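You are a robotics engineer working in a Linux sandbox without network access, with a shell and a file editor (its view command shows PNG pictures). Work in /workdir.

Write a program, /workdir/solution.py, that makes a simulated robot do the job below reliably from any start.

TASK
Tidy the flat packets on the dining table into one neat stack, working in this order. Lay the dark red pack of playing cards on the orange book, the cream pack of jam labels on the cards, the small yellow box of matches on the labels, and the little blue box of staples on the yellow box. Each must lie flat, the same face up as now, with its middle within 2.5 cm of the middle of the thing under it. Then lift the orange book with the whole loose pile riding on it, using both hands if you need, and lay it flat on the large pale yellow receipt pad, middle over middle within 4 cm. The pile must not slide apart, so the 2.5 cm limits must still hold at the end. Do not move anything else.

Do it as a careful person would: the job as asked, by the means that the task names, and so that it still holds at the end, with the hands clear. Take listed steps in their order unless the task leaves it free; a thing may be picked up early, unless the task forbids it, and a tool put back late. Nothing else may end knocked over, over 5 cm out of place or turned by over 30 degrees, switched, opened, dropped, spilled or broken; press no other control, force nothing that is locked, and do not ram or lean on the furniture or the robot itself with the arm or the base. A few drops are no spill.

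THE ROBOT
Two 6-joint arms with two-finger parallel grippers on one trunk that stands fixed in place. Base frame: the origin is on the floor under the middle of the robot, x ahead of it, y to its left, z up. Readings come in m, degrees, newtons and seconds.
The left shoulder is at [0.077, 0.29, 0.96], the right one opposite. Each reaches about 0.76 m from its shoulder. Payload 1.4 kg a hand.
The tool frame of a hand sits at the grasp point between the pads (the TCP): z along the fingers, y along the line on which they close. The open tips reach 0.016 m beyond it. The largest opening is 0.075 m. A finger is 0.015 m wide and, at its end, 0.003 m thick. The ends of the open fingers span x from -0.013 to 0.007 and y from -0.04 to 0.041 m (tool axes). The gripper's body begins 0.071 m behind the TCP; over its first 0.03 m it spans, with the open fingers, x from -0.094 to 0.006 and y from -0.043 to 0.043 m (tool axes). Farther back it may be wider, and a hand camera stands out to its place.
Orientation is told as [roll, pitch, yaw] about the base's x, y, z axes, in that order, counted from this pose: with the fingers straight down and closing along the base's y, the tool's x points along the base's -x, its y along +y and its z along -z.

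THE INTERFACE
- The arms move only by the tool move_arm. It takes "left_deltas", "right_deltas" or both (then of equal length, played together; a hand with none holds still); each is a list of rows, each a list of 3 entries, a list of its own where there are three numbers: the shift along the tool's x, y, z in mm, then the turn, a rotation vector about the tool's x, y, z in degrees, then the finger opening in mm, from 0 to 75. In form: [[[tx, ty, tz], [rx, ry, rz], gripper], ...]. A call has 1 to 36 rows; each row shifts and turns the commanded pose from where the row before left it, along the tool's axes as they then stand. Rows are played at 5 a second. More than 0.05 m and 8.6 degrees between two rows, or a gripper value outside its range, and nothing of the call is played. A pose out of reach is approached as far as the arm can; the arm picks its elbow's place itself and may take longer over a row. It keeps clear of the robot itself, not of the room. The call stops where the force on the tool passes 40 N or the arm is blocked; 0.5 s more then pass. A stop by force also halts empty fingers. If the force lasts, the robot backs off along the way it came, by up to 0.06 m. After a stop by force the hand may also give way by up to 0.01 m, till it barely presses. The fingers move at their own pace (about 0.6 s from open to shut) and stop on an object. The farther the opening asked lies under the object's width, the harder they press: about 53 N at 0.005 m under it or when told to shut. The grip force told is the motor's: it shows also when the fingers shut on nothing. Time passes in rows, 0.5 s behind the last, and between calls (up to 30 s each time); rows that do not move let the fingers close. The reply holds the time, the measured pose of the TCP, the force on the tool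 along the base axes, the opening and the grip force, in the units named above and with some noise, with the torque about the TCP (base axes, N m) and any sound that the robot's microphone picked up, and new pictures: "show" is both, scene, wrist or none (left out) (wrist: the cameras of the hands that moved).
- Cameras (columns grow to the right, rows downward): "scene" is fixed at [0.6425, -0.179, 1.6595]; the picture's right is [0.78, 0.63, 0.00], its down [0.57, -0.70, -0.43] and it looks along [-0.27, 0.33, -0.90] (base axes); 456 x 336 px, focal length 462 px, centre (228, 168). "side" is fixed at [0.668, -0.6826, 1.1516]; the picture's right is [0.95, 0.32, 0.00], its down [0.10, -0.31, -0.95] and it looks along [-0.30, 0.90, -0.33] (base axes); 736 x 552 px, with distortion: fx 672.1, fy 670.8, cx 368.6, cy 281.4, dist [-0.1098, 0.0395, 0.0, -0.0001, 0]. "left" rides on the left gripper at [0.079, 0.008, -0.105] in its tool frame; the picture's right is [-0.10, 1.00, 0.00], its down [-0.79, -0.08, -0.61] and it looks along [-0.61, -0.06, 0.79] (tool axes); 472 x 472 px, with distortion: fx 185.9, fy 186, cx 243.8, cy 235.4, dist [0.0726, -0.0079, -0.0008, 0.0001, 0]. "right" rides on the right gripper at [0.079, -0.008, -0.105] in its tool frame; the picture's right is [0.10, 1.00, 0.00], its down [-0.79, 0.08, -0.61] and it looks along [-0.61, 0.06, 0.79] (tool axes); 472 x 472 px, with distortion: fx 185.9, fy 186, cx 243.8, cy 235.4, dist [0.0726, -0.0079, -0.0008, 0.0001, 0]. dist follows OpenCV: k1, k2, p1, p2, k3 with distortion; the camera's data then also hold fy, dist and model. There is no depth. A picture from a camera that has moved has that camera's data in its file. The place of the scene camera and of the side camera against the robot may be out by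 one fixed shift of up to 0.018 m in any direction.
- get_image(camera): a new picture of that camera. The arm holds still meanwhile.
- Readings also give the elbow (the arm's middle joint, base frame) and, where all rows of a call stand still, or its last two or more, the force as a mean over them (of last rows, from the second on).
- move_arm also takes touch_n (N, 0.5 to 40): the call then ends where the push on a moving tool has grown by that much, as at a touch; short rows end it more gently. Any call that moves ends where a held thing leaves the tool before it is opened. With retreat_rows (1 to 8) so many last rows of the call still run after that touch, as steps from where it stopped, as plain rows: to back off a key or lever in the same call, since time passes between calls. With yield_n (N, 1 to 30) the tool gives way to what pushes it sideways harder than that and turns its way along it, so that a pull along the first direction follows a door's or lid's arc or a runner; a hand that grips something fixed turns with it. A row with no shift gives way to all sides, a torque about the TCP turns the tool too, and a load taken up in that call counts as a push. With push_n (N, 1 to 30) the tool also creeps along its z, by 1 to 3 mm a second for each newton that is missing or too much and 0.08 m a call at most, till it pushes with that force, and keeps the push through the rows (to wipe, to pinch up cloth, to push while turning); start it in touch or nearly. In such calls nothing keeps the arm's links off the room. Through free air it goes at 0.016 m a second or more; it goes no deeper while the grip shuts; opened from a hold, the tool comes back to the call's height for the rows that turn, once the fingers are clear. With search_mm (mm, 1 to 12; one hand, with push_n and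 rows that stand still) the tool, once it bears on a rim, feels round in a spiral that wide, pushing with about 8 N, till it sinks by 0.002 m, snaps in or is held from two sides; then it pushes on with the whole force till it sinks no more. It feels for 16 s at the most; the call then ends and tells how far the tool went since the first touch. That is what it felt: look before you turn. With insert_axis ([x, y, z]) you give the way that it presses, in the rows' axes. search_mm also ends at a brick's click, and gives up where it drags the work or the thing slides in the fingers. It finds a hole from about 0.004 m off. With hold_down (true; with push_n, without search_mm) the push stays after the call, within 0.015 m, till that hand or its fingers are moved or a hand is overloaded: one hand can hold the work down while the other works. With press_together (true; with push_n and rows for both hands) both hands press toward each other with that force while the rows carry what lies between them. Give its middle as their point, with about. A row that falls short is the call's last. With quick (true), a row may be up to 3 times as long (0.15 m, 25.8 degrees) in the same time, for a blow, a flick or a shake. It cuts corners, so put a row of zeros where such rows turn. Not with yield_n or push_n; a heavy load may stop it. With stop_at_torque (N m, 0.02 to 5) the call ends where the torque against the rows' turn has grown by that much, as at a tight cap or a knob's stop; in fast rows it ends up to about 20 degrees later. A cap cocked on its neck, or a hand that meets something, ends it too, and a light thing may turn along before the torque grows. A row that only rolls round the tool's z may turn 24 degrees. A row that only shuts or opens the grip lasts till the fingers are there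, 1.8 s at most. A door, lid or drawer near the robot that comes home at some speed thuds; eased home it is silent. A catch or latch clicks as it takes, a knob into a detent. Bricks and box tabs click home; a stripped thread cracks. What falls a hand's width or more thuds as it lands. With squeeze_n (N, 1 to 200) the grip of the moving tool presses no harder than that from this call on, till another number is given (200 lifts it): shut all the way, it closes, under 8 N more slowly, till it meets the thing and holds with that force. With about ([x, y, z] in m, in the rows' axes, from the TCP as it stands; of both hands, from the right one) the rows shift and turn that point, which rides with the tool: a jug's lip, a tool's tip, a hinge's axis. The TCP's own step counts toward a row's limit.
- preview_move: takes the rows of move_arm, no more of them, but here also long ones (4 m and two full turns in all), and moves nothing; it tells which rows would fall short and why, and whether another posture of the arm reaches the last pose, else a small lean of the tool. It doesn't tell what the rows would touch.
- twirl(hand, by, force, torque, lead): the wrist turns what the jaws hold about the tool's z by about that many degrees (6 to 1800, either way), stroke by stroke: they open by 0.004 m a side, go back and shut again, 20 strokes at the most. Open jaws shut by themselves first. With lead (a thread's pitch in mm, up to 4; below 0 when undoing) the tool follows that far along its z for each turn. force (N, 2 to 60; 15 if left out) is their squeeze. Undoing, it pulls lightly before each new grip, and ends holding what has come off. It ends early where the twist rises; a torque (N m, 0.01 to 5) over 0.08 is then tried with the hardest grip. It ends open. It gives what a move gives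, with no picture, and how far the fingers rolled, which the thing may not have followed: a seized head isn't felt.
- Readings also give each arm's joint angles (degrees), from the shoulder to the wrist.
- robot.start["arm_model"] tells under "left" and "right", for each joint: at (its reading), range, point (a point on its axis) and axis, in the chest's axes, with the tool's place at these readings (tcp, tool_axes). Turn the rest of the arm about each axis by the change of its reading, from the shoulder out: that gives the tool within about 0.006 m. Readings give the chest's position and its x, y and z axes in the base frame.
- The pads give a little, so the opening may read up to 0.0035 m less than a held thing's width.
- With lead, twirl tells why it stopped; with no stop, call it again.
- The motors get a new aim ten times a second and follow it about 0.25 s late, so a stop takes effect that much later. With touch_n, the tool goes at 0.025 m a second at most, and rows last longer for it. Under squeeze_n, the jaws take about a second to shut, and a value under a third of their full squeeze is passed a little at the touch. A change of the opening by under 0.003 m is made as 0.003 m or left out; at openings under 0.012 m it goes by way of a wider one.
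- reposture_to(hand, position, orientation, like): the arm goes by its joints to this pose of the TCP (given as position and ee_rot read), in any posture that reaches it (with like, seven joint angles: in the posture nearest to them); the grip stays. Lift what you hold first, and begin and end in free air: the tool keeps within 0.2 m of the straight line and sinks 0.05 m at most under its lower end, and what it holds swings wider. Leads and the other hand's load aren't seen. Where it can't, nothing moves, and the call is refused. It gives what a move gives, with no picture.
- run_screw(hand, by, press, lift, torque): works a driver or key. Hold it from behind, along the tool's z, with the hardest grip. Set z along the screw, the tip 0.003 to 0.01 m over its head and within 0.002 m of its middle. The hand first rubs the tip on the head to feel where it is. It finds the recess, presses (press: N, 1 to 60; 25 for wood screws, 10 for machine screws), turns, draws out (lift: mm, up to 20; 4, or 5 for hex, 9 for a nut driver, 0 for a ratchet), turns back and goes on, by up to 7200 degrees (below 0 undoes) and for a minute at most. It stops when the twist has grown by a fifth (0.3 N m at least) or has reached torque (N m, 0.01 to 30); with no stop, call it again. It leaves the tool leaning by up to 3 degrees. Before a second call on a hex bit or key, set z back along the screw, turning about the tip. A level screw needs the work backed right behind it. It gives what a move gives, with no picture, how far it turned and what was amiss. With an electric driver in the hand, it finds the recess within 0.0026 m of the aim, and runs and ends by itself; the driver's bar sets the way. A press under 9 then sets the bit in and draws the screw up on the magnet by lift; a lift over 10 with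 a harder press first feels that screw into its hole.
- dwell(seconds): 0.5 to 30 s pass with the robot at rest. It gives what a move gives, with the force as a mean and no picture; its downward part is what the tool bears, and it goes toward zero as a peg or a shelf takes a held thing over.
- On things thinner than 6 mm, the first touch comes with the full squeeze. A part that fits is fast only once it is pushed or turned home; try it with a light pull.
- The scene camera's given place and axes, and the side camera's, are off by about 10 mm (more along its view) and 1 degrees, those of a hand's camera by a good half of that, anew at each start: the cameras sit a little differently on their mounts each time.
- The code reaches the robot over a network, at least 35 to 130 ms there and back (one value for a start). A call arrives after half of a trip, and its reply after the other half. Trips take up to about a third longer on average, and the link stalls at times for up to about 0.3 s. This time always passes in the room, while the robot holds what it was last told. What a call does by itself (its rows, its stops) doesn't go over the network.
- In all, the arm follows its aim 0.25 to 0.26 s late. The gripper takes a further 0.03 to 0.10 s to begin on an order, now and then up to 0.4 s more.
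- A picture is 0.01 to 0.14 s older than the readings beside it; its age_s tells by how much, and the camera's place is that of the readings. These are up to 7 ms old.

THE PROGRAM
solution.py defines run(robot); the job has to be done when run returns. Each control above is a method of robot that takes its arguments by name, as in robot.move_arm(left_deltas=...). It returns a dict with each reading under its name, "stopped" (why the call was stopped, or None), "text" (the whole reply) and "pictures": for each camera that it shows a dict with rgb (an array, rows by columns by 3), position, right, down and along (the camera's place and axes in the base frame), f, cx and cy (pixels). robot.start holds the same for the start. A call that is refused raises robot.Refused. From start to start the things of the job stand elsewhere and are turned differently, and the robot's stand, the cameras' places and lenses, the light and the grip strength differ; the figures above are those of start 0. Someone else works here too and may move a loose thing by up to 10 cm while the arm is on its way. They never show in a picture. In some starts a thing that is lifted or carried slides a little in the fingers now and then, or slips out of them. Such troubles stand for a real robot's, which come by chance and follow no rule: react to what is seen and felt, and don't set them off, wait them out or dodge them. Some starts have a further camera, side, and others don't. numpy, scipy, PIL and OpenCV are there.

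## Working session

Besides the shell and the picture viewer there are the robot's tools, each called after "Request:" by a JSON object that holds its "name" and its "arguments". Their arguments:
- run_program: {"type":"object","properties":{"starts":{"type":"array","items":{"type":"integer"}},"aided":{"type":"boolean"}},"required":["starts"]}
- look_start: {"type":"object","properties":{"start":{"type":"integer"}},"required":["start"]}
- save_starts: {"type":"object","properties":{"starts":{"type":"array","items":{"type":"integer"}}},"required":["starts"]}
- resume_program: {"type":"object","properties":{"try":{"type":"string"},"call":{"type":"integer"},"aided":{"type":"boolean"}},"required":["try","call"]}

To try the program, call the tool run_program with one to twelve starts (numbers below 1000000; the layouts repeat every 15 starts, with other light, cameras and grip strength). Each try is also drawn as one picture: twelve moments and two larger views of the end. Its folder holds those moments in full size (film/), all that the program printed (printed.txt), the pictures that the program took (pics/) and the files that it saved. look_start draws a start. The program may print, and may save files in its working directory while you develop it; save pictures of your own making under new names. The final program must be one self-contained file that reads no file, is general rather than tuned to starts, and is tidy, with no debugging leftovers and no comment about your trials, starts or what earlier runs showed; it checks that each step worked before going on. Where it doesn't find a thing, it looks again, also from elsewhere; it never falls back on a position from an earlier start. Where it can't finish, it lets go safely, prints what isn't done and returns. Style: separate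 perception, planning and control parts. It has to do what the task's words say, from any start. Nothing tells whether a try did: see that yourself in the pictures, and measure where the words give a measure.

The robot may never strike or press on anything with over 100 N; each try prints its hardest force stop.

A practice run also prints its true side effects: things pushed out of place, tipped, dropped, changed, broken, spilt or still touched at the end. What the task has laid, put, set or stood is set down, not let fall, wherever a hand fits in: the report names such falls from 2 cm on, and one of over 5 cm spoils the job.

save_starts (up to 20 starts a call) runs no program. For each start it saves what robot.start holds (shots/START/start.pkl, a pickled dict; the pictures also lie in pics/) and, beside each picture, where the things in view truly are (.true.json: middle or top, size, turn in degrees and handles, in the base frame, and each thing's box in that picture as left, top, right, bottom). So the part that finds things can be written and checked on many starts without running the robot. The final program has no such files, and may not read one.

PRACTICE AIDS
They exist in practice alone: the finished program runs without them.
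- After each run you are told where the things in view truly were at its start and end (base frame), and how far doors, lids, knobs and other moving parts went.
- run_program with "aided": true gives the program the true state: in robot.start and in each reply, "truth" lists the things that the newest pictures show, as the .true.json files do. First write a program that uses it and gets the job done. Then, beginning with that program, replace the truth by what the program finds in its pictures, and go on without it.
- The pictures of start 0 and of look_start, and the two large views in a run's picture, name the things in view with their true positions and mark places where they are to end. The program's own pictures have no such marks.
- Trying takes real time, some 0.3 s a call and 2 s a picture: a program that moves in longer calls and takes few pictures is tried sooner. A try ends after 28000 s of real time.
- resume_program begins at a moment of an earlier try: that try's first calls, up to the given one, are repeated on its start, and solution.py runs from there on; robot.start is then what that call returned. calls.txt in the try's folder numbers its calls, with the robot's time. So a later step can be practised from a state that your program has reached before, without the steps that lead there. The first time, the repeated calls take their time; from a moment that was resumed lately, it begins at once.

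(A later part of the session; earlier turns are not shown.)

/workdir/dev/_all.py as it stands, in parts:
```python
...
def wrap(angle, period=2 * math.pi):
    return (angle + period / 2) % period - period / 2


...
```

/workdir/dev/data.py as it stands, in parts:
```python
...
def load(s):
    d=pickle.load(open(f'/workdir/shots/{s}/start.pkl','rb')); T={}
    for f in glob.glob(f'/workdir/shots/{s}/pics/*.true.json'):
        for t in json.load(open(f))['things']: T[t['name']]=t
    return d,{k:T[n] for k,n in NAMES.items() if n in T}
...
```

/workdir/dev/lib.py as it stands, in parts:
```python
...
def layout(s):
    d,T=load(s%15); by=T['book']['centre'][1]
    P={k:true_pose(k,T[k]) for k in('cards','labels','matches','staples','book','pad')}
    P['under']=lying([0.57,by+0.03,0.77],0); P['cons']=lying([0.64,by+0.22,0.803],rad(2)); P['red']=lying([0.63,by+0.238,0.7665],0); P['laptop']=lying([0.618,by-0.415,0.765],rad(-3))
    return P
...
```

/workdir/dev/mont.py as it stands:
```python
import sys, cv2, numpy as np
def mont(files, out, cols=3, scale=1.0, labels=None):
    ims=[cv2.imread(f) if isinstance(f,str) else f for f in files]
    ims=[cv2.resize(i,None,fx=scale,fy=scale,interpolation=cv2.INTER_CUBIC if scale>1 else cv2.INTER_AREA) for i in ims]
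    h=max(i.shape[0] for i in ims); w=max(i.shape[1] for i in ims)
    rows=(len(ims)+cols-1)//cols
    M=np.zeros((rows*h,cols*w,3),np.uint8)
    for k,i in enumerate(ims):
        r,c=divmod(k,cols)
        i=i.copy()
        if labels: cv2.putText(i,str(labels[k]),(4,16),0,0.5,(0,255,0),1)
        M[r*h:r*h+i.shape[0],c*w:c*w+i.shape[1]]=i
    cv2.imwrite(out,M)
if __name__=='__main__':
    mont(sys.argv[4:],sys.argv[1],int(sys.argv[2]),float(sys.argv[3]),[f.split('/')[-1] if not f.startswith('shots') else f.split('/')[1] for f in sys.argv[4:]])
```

```bash
cd /workdir/dev; cat build.sh wrap.py lib.py ev2.py x3.py x4.py
```

```text
#!/bin/bash
# build.sh [extra.py ...] : development build with the recorder
cd /workdir/dev
cat src/*.py "$@" wrap.py > ../solution.py
python3 -c "import ast;ast.parse(open('../solution.py').read())"


# ---- development recorder ----
import pickle as _pickle


class _Rec:
    def __init__(self, robot):
        self._r, self.start, self.Refused = robot, robot.start, robot.Refused
        self.log = [("start", {}, robot.start)]
        self.truth = {}
        self.note(robot.start)

    def note(self, out):
        for t in out.get("truth") or []:
            self.truth[t["name"]] = t

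    def __getattr__(self, name):
        def call(**k):
            out = getattr(self._r, name)(**k)
            self.log.append((name, dict(k, notes=_NOTES[:]), out))
            _NOTES.clear()
            self.note(out)
            return out
        return call


_NOTES = []
_run = run


def run(robot):
    global REC
    np.set_printoptions(precision=4, suppress=True, linewidth=200)
    REC = _Rec(robot)
    try:
        _run(REC)
    finally:
        REC.log.append(("end", dict(notes=_NOTES[:]), {}))
        _pickle.dump(REC.log, open("rec.pkl", "wb"))
import sys,glob; sys.path.insert(0,'/workdir/dev')
_src=''.join(open(f).read() for f in sorted(glob.glob('/workdir/dev/src/*.py')))
open('/workdir/dev/_all.py','w').write(_src)
from _all import *
from data import load, NAMES
from mont import mont
KINDS=dict(cards=CARDS,labels=LABELS,matches=MATCHES,staples=STAPLES,book=BOOK,pad=PAD,red=BINDER)
def true_pose(k,t):
    off={'cards':90,'pad':90,'book':90,'red':90}.get(k,0)
    c=np.array(t['centre'],float)
    if k=='red': c[2]=0.7665
    yaw=t['yaw']+off if k!='book' else 0
    return lying(c,rad(yaw))
def read_pose(o,h):
    return Pose(np.array(o[h+'_position']),Rotation.from_euler('xyz',o[h+'_ee_rot'],degrees=True).as_matrix()@FINGERS_DOWN)
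def draw(view,items,scale=2,usable=None):
    im=cv2.resize(view.rgb[...,::-1],None,fx=scale,fy=scale,interpolation=cv2.INTER_CUBIC)
    if usable is not None:
        m=cv2.resize(usable,None,fx=scale,fy=scale,interpolation=cv2.INTER_NEAREST); im[m==0]=im[m==0]//2+40
    for thing,pose,col in items:
        m=box_model(thing,110); c=view.camera
        P,_,w,_=m.edges(((pose.p-c.p)@c.R)[None],(c.R.T@pose.R)[None])
        for u,ww in zip(view.pixels(P[0]),w[0]):
            if ww>0 and abs(u).max()<5000: cv2.circle(im,tuple(np.rint((u+.5)*scale-.5).astype(int).tolist()),1,col,-1)
    return im
np.set_printoptions(precision=3,suppress=True,linewidth=200)
import pickle,time
KINDS.update(under=LOWER_BOOK,cons=CREAM_BOOK,laptop=LAPTOP)
def layout(s):
    d,T=load(s%15); by=T['book']['centre'][1]
    P={k:true_pose(k,T[k]) for k in('cards','labels','matches','staples','book','pad')}
    P['under']=lying([0.57,by+0.03,0.77],0); P['cons']=lying([0.64,by+0.22,0.803],rad(2)); P['red']=lying([0.63,by+0.238,0.7665],0); P['laptop']=lying([0.618,by-0.415,0.765],rad(-3))
    return P
def views_of(path):
    rec=pickle.load(open(path,'rb'))
    class R: start=rec[0][2]
    H={s:Hand(R,s) for s in('left','right')}; out=[]
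    for i,(n,k,o) in enumerate(rec[1:],1):
        for c,p in (o.get('pictures') or {}).items():
            if c=='scene':
                v=View(p); v.camera=Pose(v.camera.p,squared_up(v,v.usable,rad(1.5))[0])
            elif c in H: H[c].reply=o; v=H[c].orient(View(p),())
            else: continue
            v.name=c; v.call=i; v.reply=o; out.append(v)
    return out
from lib import *
import glob,re
from multiprocessing import Pool
ORDER=['book','pad','cons','red','under','laptop','cards','labels','matches','staples']
def one(path):
    s=int(re.search(r'start(\d+)',path).group(1)); V=[v for v in views_of(path) if v.name!='scene'][:int(sys.argv[2])]; P=layout(s); sc=Scene(); out=[]; t0=time.time()
    for k in ORDER:
        th=KINDS[k]; z=P[k].p[2]
        if k in('book','pad'): mid,ext=[0.58,0,z],(0.16,0.36)
        elif k in('cons','red'): mid,ext=[*sc.poses[PAD].p[:2],z],(0.1,0.1)
        elif k=='under': mid,ext=[*sc.poses[BOOK].p[:2],z],(0.08,0.08)
        elif k=='laptop': mid,ext=[0.58,0,z],(0.16,0.7)
        else: mid,ext=[0.44,0.03,z],(0.17,0.48)
        C=sc.candidates(V,th,np.array(mid),ext,0.005)
        ok=[flat_distance(p.p,P[k].p)<0.025 and abs(wrap(p.yaw-P[k].yaw,math.pi))<rad(8) for m,p in C]
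        if C: sc.poses[th]=lying([*C[0][1].p[:2],z],C[0][1].yaw)
        cols=[np.median(v.rgb.reshape(-1,3)[v.index(v.project(P[k].apply(box_model(th,36).top)))],0) for v in V if sc.finder(v,th,z).share_seen(P[k])>0.8]
        out.append(dict(s=s,k=k,first=bool(ok and ok[0]),good=max([m for (m,p),o in zip(C,ok) if o],default=0),bad=max([m for (m,p),o in zip(C,ok) if not o],default=0),err=(C[0][1].p-P[k].p) if C else np.zeros(3),dyaw=wrap(C[0][1].yaw-P[k].yaw,math.pi) if C else 0,cols=cols,t=time.time()-t0))
    return out
if __name__=='__main__':
    R=sum(Pool(2).map(one,sorted(glob.glob(sys.argv[1])),1),[])
    print('time',np.mean([r['t'] for r in R if r['k']=='staples']))
    for k in ORDER:
        rs=[r for r in R if r['k']==k]; E=np.array([r['err'] for r in rs if r['first']]).reshape(-1,3)*1000; cols=sum([r['cols'] for r in rs],[])
        print(k,sum(r['first'] for r in rs),'/',len(rs),'err',E.mean(0).round(1),E.std(0).round(1),'yaw',np.degrees(np.std([r['dyaw'] for r in rs if r['first']])).round(1),'col',np.median(cols,0) if cols else None,'miss',[r['s'] for r in rs if not r['first']])
        print('    good',np.array([r['good'] for r in rs]).round(2)); print('    bad ',np.array([r['bad'] for r in rs]).round(2))


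def side_axes(head, dip=0.0):
    z = bearing(head) * math.cos(dip) - UP * math.sin(dip)
    x = bearing(head + math.pi / 2)
    return np.column_stack([x, np.cross(z, x), z])


def run(robot):
    h = Hand(robot, "right")
    b = np.array(robot.truth["confitures cookery book"]["centre"])
    def rep(tag):
        now = h.angles
        print(tag, h.pose.p, "twist", np.degrees(turn_vector(h.twist)).round(2), "lead", np.degrees(h.solved(h.command, now) - now).round(2), "q", np.degrees(now).round(0), h.reply["right_ft_force"], h.opening)
    head = rad(72)
    d = bearing(head)
    R = side_axes(head)
    edge = np.array([0.57, b[1] - 0.075, 0.826])
    h.follow([Pose(np.array([0.45, -0.2, 0.95]), Rotation.from_euler("xyz", [0, -40, 20], degrees=True).as_matrix() @ FINGERS_DOWN),
              Pose(edge + UP * 0.06, R)])
    h.set_grip(0.02)
    for over in (0.008, 0.02, 0.03, 0.04, 0.05, 0.06, 0.07, 0.08):
        goal = Pose(edge + d * (over - 0.016) + UP * 0.01, R)
        h.follow([goal.shifted(UP * 0.05), goal.shifted(UP * (0.012 + 0.35 * over))])
        h.look(); rep("look")
        print("settle", h.settle(goal.shifted(UP * (0.008 + 0.35 * over))))
        h.feel(goal, -UP, 0.06, 0.01)
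        rep("touch")
        print("OVER", over, "thickness", round(h.pose.p[2] - h.opening / 2 - 0.826, 4), "dip", math.degrees(-h.pose.R[2, 2]))
        h.follow([h.pose.shifted(UP * 0.03)])


def leaning(position, heading, lean):
    return Pose(np.array(position, float), yawed(heading) @ turn([0, -lean, 0]) @ FINGERS_DOWN)


def run(robot):
    hands = {s: Hand(robot, s) for s in ("left", "right")}
    for side, sign in (("left", 1), ("right", -1)):
        h = hands[side]
        print(side, h.mount_support, (h.given_mount.inverse() * h.mount).p, np.degrees(turn_vector(h.twist)))
        h.follow([leaning([0.27, sign * 0.30, 1.02], 0, 0), leaning([0.22, sign * 0.47, 1.02], sign * rad(20), 0)])
    robot.get_image(camera="scene")
    for side, sign, poses in (("left", 1, [([0.38, 0.30, 0.96], 0, 5), ([0.38, 0.10, 0.96], 0, 5), ([0.42, 0.12, 1.02], 0, 35)]),
                              ("right", -1, [([0.38, -0.02, 0.96], 0, 5), ([0.40, -0.22, 0.96], 0, 5), ([0.40, -0.15, 1.02], 0, 35)])):
        h = hands[side]
        for p, head, lean in poses:
            h.follow([leaning(p, rad(head), rad(lean))])
            h.look()
            print(side, h.pose.p, np.degrees(turn_vector(h.twist)))
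        h.follow([leaning([0.22, sign * 0.47, 1.02], sign * rad(20), 0)])
```

View /workdir/start0/pics/000_side.png

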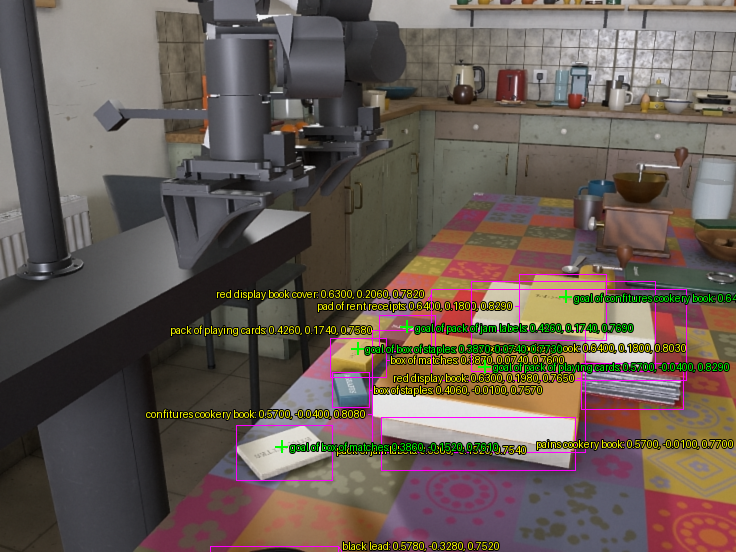

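```bash
cd /workdir/dev; cat data.py; ls ../runs ../shots | head -80; OMP_NUM_THREADS=1 python3 - <<'E'
from lib import *
for s in range(15):
    P=layout(s)
    print(s,'by',P['book'].p[1].round(3),' | '.join(f"{k} {P[k].p[0]:.3f} {P[k].p[1]:.3f} {math.degrees(wrap(P[k].yaw,math.pi)):.0f}" for k in('cards','labels','matches','staples')))
d,T=load(0)
for side in('left','right'):
    m=d['arm_model'][side]; print(side); 
    for k,v in m.items(): print(' ',k,np.array(v).round(3).tolist())
E
```

```text
import pickle, json, glob, numpy as np
NAMES={'cards':'pack of playing cards','labels':'pack of jam labels','matches':'box of matches','staples':'box of staples','book':'confitures cookery book','pad':'pad of rent receipts','under':'pains cookery book','cons':'conserves cookery book','red':'red display book','laptop':'black laptop'}
def load(s):
    d=pickle.load(open(f'/workdir/shots/{s}/start.pkl','rb')); T={}
    for f in glob.glob(f'/workdir/shots/{s}/pics/*.true.json'):
        for t in json.load(open(f))['things']: T[t['name']]=t
    return d,{k:T[n] for k,n in NAMES.items() if n in T}
def proj(pic,P):
    P=np.asarray(P,float)-pic['position']
    x=P@pic['right'];y=P@pic['down'];z=P@pic['along']
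    x=x/z;y=y/z
    if 'dist' in pic:
        k1,k2,p1,p2,k3=pic['dist'];r2=x*x+y*y;g=1+k1*r2+k2*r2*r2+k3*r2**3
        x,y=x*g+2*p1*x*y+p2*(r2+2*x*x),y*g+p1*(r2+2*y*y)+2*p2*x*y
    return np.stack([pic['f']*x+pic['cx'],pic.get('fy',pic['f'])*y+pic['cy']],-1)
../runs:
002_start0
003_start0
006_start0
006_start1
007_start0
007_start11
007_start13
007_start2
007_start27
007_start32
007_start44
007_start5
007_start51
007_start54
007_start55
007_start8

../shots:
0
1
10
11
12
13
14
15
16
17
18
19
2
20
21
22
23
24
25
26
27
28
29
3
30
31
32
33
34
35
36
37
38
39
4
40
41
42
43
44
45
46
47
48
49
5
50
51
52
53
54
55
56
57
58
59
6
7
8
9
0 by -0.04 cards 0.426 0.174 90 | labels 0.386 -0.152 52 | matches 0.387 0.074 85 | staples 0.406 -0.010 -61
1 by -0.09 cards 0.360 0.282 90 | labels 0.446 -0.195 10 | matches 0.417 0.092 0 | staples 0.399 -0.001 42
2 by -0.04 cards 0.379 0.371 90 | labels 0.423 -0.199 51 | matches 0.416 0.105 -8 | staples 0.400 0.006 -36
3 by -0.09 cards 0.377 0.278 90 | labels 0.489 -0.244 27 | matches 0.406 0.090 -87 | staples 0.413 -0.019 -58
4 by -0.09 cards 0.359 0.209 90 | labels 0.429 -0.189 -7 | matches 0.398 0.099 -87 | staples 0.383 0.019 -11
5 by -0.04 cards 0.414 0.261 -90 | labels 0.392 -0.081 -90 | matches 0.397 0.112 42 | staples 0.382 0.018 51
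6 by -0.09 cards 0.353 0.319 90 | labels 0.411 -0.170 67 | matches 0.378 0.021 24 | staples 0.403 -0.061 25
7 by -0.04 cards 0.356 0.352 90 | labels 0.452 -0.176 0 | matches 0.406 0.206 35 | staples 0.351 0.007 -69
8 by -0.14 cards 0.425 0.257 90 | labels 0.389 -0.272 3 | matches 0.393 0.012 -5 | staples 0.384 -0.186 82
9 by -0.09 cards 0.367 0.277 90 | labels 0.419 -0.213 0 | matches 0.409 0.084 -69 | staples 0.422 -0.014 80
10 by -0.09 cards 0.422 0.309 90 | labels 0.476 -0.243 8 | matches 0.353 0.148 87 | staples 0.417 -0.073 67
11 by -0.09 cards 0.437 0.327 90 | labels 0.487 -0.243 85 | matches 0.365 0.141 -40 | staples 0.401 -0.009 68
12 by -0.09 cards 0.352 0.196 90 | labels 0.445 -0.228 60 | matches 0.358 -0.022 -87 | staples 0.421 -0.038 -89
13 by -0.14 cards 0.427 0.222 90 | labels 0.425 -0.243 -9 | matches 0.394 0.016 -28 | staples 0.345 -0.206 -84
14 by -0.14 cards 0.415 0.237 90 | labels 0.363 -0.293 -85 | matches 0.407 0.028 -11 | staples 0.367 -0.146 -81
left
  at [29.25, 12.53, 0.0, 93.64, 73.95, 89.66, 29.12]
  range [[-148.0, 173.0], [-88.0, 118.0], [0.0, 0.0], [2.0, 175.0], [-88.0, 88.0], [2.0, 178.0], [-118.0, 118.0]]
  point [[0.06, 0.3, -0.041], [0.077, 0.29, 0.0], [0.077, 0.29, 0.0], [0.127, 0.262, 0.258], [0.347, 0.139, 0.247], [0.382, 0.12, 0.173], [0.347, 0.139, 0.138]]
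  axis [[0.0, 0.0, -1.0], [0.489, 0.872, 0.0], [0.0, 0.0, 0.0], [0.489, 0.872, 0.0], [0.489, 0.872, 0.0], [0.872, -0.489, -0.002], [0.005, 0.004, 1.0]]Traceback (most recent call last):
  File "<stdin>", line 8, in <module>
numpy._core._exceptions._UFuncOutputCastingError: Cannot cast ufunc 'multiply' output from dtype('float64') to dtype('bool') with casting rule 'same_kind'
```

```bash
cd /workdir; cat dev/e2.py; echo; cat dev/explib.py; cat runs/003_start0/printed.txt | cut -c1-260 | head -70; ls runs/003_start0 runs/003_start0/pics runs/003_start0/film
```

```text
def run(robot):
    L=Log(robot)
    def show(tag):
        o=L.call('get_image',camera='side',tag=tag)
        t=truth(o)
        for n in('confitures cookery book','pains cookery book','pad of rent receipts','conserves cookery book'):
            if n in t: print('    ',tag,n[:10],t[n]['centre'],t[n].get('yaw'),t[n].get('tilt'),t[n].get('foot_top_z'))
        return t
    try:
        h='right'
        T=truth(robot.start)
        b=np.array(T['confitures cookery book']['centre']); pad=np.array(T['pad of rent receipts']['centre'])
        head=68
        d=np.array([np.cos(np.radians(head)),np.sin(np.radians(head)),0])
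        g=b-d*(0.075-0.024)/d[1]-d*0.016
        R=side_R(head)
        L.go(h,[0.45,-0.2,0.95],tool_R(20,40),tag='w1')
        L.go(h,g-d*0.06+[0,0,0.08],R,tag='w2',show='wrist'); show('w2')
        L.go(h,g-d*0.06+[0,0,0.0],R,60,tag='w3',show='wrist',step=0.01); show('w3')
        time_wait=L.call('dwell',seconds=2)
        t=show('w3b')
        b=np.array(t['confitures cookery book']['centre'])
        g=b-d*(0.075-0.024)/d[1]-d*0.016
        L.go(h,g-d*0.06,R,60,tag='w3c',step=0.01)
        e=L.pose(h)[0]-L.cmd[h][0]
        L.go(h,g-[0,0,e[2]],R,60,tag='in',step=0.006,show='wrist'); show('in')
        L.go(h,*L.cmd[h],0,tag='shut',hold=2,show='wrist'); show('shut')
        for i in range(6):
            L.go(h,L.cmd[h][0]+[0,0,0.015],R,tag='lift',step=0.005,hold=1); show('lift')
        L.call('dwell',seconds=5); L.report(h,'dwell'); show('dwell')
        L.call('get_image',camera='right')
    finally:
        L.save()

import pickle
class Log:
    def __init__(s, robot):
        s.r=robot; s.rec=[('start',{},robot.start)]; s.last=robot.start
        s.cmd={h:(np.array(robot.start[h+'_position']),rpy_to_R(robot.start[h+'_ee_rot'])) for h in('left','right')}
        s.grip={'left':75.0,'right':75.0}
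        s.chain={h:Chain(robot.start,h) for h in('left','right')}
    def call(s,name,tag='',**k):
        out=getattr(s.r,name)(**k); s.rec.append((name,dict(k,tag=tag,cmd=dict(s.cmd)),out))
        if 'left_position' in out: s.last=out
        return out
    def pose(s,h): return np.array(s.last[h+'_position']),rpy_to_R(s.last[h+'_ee_rot'])
    def rows(s,h,way,step=0.03,turn=8.0):
        p,R=s.cmd[h]; rows=[]
        for (p1,R1,g) in way:
            p1=np.array(p1,float); v=rvec(R.T@R1)
            n=max(1,int(np.ceil(max(np.linalg.norm(p1-p)/step,np.degrees(np.linalg.norm(v))/turn))))
            d=(p1-p)/n
            for i in range(n):
                rows.append([list(map(float,R.T@d*1000)),list(map(float,np.degrees(v/n))),float(g)])
                R=R@rotv(v/n)
            p=p1; s.grip[h]=g
        s.cmd[h]=(p,R)
        return rows
    def go(s,h,p,R,g=None,step=0.03,turn=8.0,tag='',hold=0,**k):
        g=s.grip[h] if g is None else g
        rows=s.rows(h,[(p,R,g)],step,turn)+[[[0,0,0],[0,0,0],g]]*hold
        while rows:
            part,rows=rows[:36],rows[36:]
            kk=dict(k)
            if rows: kk.pop('show',None)
            o=s.call('move_arm',tag=tag,**{h+'_deltas':part},**kk)
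            if o['stopped']: break
        s.report(h,tag)
        return o
    def report(s,h,tag=''):
        o=s.last; p,R=s.pose(h); pc,Rc=s.cmd[h]
        print(f"{tag:12s} t={o['time_s']:.1f} {h[0]} p={np.round(p,4)} err={np.round((p-pc)*1000,1)} rot={np.round(np.degrees(rvec(R@Rc.T)),1)} F={o[h+'_ft_force']} M={o[h+'_moment']} open={o[h+'_opening']} gf={o[h+'_grip_force']} q={o[h+'_joint angles']} stop={o['stopped']}")
    def save(s):
        pickle.dump(s.rec,open('rec.pkl','wb'))
def truth(o):
    t=o.get('truth')
    if isinstance(t,dict): t=t.get('things',t)
    return {x['name']:x for x in t}
w1           t=1.8 r p=[ 0.4517 -0.1989  0.948 ] err=[ 1.7  1.1 -2. ] rot=[-0.3  0.8 -0. ] F=[-0.2, 1.1, -0.5] M=[-0.04, 0.01, -0.09] open=0.0751 gf=0.0 q=[13.3, 4.9, 0.0, 112.8, 23.3, 85.8, -5.2] stop=None
w2           t=4.7 r p=[ 0.5224 -0.1614  0.8901] err=[1.5 0.1 2.1] rot=[-0.3 -0.1 -0.2] F=[-4.8, 0.3, 3.4] M=[-0.04, 0.04, -0.06] open=0.0751 gf=0.1 q=[-4.2, 55.8, 0.0, 107.2, -72.1, 18.0, 89.1] stop=None
     w2 confitures [0.57, -0.04, 0.808] 90.0 90 [0.79, 0.826]
     w2 pains cook [0.57, -0.01, 0.77] 90.0 90 [0.75, 0.79]
     w2 pad of ren [0.64, 0.18, 0.829] 180.0 0 [0.823, 0.835]
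     w2 conserves  [0.64, 0.18, 0.803] 92.0 90 [0.783, 0.823]
w3           t=7.0 r p=[ 0.5217 -0.161   0.8178] err=[0.8 0.5 9.8] rot=[-0.1 -0.5  0. ] F=[-7.3, 0.6, 8.4] M=[0.0, 0.05, -0.05] open=0.0599 gf=0.0 q=[-4.1, 70.2, 0.0, 100.4, -81.1, 17.9, 89.9] stop=None
     w3 confitures [0.57, -0.04, 0.808] 90.0 90 [0.79, 0.826]
     w3 pains cook [0.57, -0.01, 0.77] 90.0 90 [0.75, 0.79]
     w3 pad of ren [0.64, 0.18, 0.829] 180.0 0 [0.823, 0.835]
     w3 conserves  [0.64, 0.18, 0.803] 92.0 90 [0.783, 0.823]
     w3b confitures [0.57, -0.04, 0.808] 90.0 90 [0.79, 0.826]
     w3b pains cook [0.57, -0.01, 0.77] 90.0 90 [0.75, 0.79]
     w3b pad of ren [0.64, 0.18, 0.829] 180.0 0 [0.823, 0.835]
     w3b conserves  [0.64, 0.18, 0.803] 92.0 90 [0.783, 0.823]
w3c          t=10.5 r p=[ 0.5218 -0.161   0.8178] err=[0.9 0.5 9.8] rot=[-0.1 -0.5  0. ] F=[-5.9, 1.4, 7.0] M=[0.02, 0.04, -0.04] open=0.0599 gf=0.0 q=[-4.1, 70.2, 0.0, 100.4, -81.1, 17.9, 89.9] stop=None
in           t=13.3 r p=[ 0.5452 -0.1092  0.8099] err=[ 1.8 -3.4 11.7] rot=[ 0.3 -1.4  0.3] F=[-3.7, -2.2, 4.7] M=[-0.1, 0.04, 0.04] open=0.0597 gf=0.1 q=[2.5, 74.7, 0.0, 91.5, -78.3, 24.1, 90.7] stop=None
     in confitures [0.57, -0.04, 0.808] 90.0 90 [0.79, 0.826]
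     in pains cook [0.57, -0.01, 0.77] 90.0 90 [0.75, 0.79]
     in pad of ren [0.64, 0.18, 0.829] 180.0 0 [0.823, 0.835]
     in conserves  [0.64, 0.18, 0.803] 92.0 90 [0.783, 0.823]
shut         t=14.9 r p=[ 0.5456 -0.1079  0.8117] err=[ 2.2 -2.1 13.5] rot=[1.3 1.  0.5] F=[-3.8, -1.6, 6.0] M=[-0.12, 0.35, -0.11] open=0.0359 gf=53.2 q=[2.6, 74.8, 0.0, 91.2, -78.1, 24.1, 93.3] stop=None
     shut confitures [0.57, -0.04, 0.808] 82.0 90 [0.79, 0.826]
     shut pains cook [0.57, -0.01, 0.77] 70.0 90 [0.75, 0.79]
     shut pad of ren [0.64, 0.18, 0.829] 180.0 0 [0.823, 0.835]
     shut conserves  [0.64, 0.18, 0.803] 92.0 90 [0.783, 0.823]
lift         t=16.6 r p=[ 0.5447 -0.1081  0.8132] err=[ 1.3 -2.3 -0. ] rot=[1.2 1.4 0.2] F=[3.6, -1.3, -2.9] M=[0.41, 0.09, 0.16] open=0.0359 gf=52.8 q=[2.6, 74.1, 0.0, 92.1, -77.7, 24.4, 92.9] stop=None
     lift confitures [0.569, -0.04, 0.808] -69.0 90 [0.79, 0.826]
     lift pains cook [0.57, -0.01, 0.77] -41.0 90 [0.75, 0.79]
     lift pad of ren [0.64, 0.18, 0.829] 180.0 0 [0.823, 0.835]
     lift conserves  [0.64, 0.18, 0.803] 92.0 90 [0.783, 0.823]
lift         t=18.2 r p=[ 0.5421 -0.1076  0.8163] err=[ -1.3  -1.8 -11.9] rot=[ 0.2  1.6 -0.4] F=[3.7, -0.9, -5.4] M=[0.32, -0.11, 0.06] open=0.0359 gf=53.4 q=[2.7, 71.8, 0.0, 94.8, -75.6, 25.1, 90.6] stop=None
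     lift confitures [0.568, -0.04, 0.809] -91.0 90 [0.79, 0.829]
     lift pains cook [0.57, -0.01, 0.77] -96.0 90 [0.75, 0.79]
     lift pad of ren [0.64, 0.18, 0.829] 180.0 0 [0.823, 0.835]
     lift conserves  [0.64, 0.18, 0.803] 92.0 90 [0.783, 0.823]
lift         t=19.9 r p=[ 0.5402 -0.1071  0.8202] err=[ -3.2  -1.3 -23. ] rot=[-0.8  1.8 -0.7] F=[2.8, 0.3, -8.0] M=[-0.06, -0.24, 0.01] open=0.0359 gf=53.1 q=[2.8, 69.7, 0.0, 96.7, -73.1, 25.5, 88.4] stop=None
     lift confitures [0.567, -0.04, 0.811] -93.0 90 [0.79, 0.832]
     lift pains cook [0.57, -0.01, 0.77] -141.0 90 [0.75, 0.79]
     lift pad of ren [0.64, 0.18, 0.829] 180.0 0 [0.823, 0.835]
     lift conserves  [0.64, 0.18, 0.803] 92.0 90 [0.783, 0.823]
lift         t=21.5 r p=[ 0.5385 -0.1072  0.8262] err=[ -4.9  -1.4 -32. ] rot=[-1.   4.1 -1.1] F=[3.2, 0.2, -9.9] M=[-0.18, -0.12, -0.02] open=0.0359 gf=52.2 q=[2.8, 67.4, 0.0, 98.7, -70.6, 26.0, 88.3] stop=None
     lift confitures [0.565, -0.04, 0.815] -135.0 88 [0.79, 0.84]
     lift pains cook [0.57, -0.01, 0.77] -140.0 90 [0.75, 0.79]
     lift pad of ren [0.64, 0.18, 0.829] 180.0 0 [0.823, 0.835]
     lift conserves  [0.64, 0.18, 0.803] 92.0 90 [0.783, 0.823]
lift         t=23.1 r p=[ 0.5367 -0.1074  0.8321] err=[ -6.7  -1.6 -41.1] rot=[-1.1  6.4 -1.2] F=[3.1, 0.6, -11.1] M=[-0.32, 0.03, -0.03] open=0.0359 gf=52.7 q=[2.8, 65.3, 0.0, 100.2, -67.5, 26.1, 88.3] stop=None
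     lift confitures [0.563, -0.04, 0.82] -152.0 85 [0.79, 0.849]
     lift pains cook [0.57, -0.01, 0.77] -136.0 90 [0.75, 0.79]
     lift pad of ren [0.64, 0.18, 0.829] 180.0 0 [0.823, 0.835]
     lift conserves  [0.64, 0.18, 0.803] 92.0 90 [0.783, 0.823]
lift         t=24.7 r p=[ 0.5375 -0.1071  0.8395] err=[ -5.9  -1.3 -48.7] rot=[-1.3  8.7 -1.6] F=[4.5, -1.1, -11.8] M=[-0.49, 0.12, 0.02] open=0.0359 gf=53.1 q=[2.9, 63.0, 0.0, 101.3, -64.1, 26.6, 88.3] stop=None
     lift confitures [0.564, -0.04, 0.825] -159.0 83 [0.791, 0.859]
     lift pains cook [0.57, -0.01, 0.77] -138.0 90 [0.75, 0.79]
     lift pad of ren [0.64, 0.18, 0.829] 180.0 0 [0.823, 0.835]
     lift conserves  [0.64, 0.18, 0.803] 92.0 90 [0.783, 0.823]
dwell        t=30.4 r p=[ 0.5374 -0.107   0.8397] err=[ -6.   -1.2 -48.5] rot=[-1.3  8.7 -1.6] F=[2.9, 0.1, -12.1] M=[-0.46, 0.15, 0.0] open=0.0359 gf=53.1 q=[2.9, 63.0, 0.0, 101.3, -64.1, 26.6, 88.3] stop=None
     dwell confitures [0.563, -0.04, 0.825] -159.0 83 [0.791, 0.859]
     dwell pains cook [0.57, -0.01, 0.77] -138.0 90 [0.75, 0.79]
     dwell pad of ren [0.64, 0.18, 0.829] 180.0 0 [0.823, 0.835]
     dwell conserves  [0.64, 0.18, 0.803] 92.0 90 [0.783, 0.823]
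runs/003_start0:
calls.txt
film
film.png
pics
printed.txt
rec.pkl
solution.py

runs/003_start0/film:
00_0s.png
01_7s.png
02_7s.png
03_13s.png
04_13s.png
05_18s.png
06_18s.png
07_25s.png
08_25s.png
09_30s.png
10_30s.png
11_31s.png

runs/003_start0/pics:
000_left.json
000_left.png
000_right.json
000_right.png
000_scene.json
000_scene.png
000_side.json
000_side.png
002_right.json
002_right.png
003_side.json
003_side.png
004_right.json
004_right.png
006_side.json
006_side.png
008_side.json
008_side.png
010_right.json
010_right.png
012_side.json
012_side.png
013_right.json
013_right.png
014_side.json
014_side.png
016_side.json
016_side.png
018_side.json
018_side.png
021_side.json
021_side.png
023_side.json
023_side.png
025_side.json
025_side.png
028_side.json
028_side.png
031_side.json
031_side.png
032_right.json
032_right.png
```

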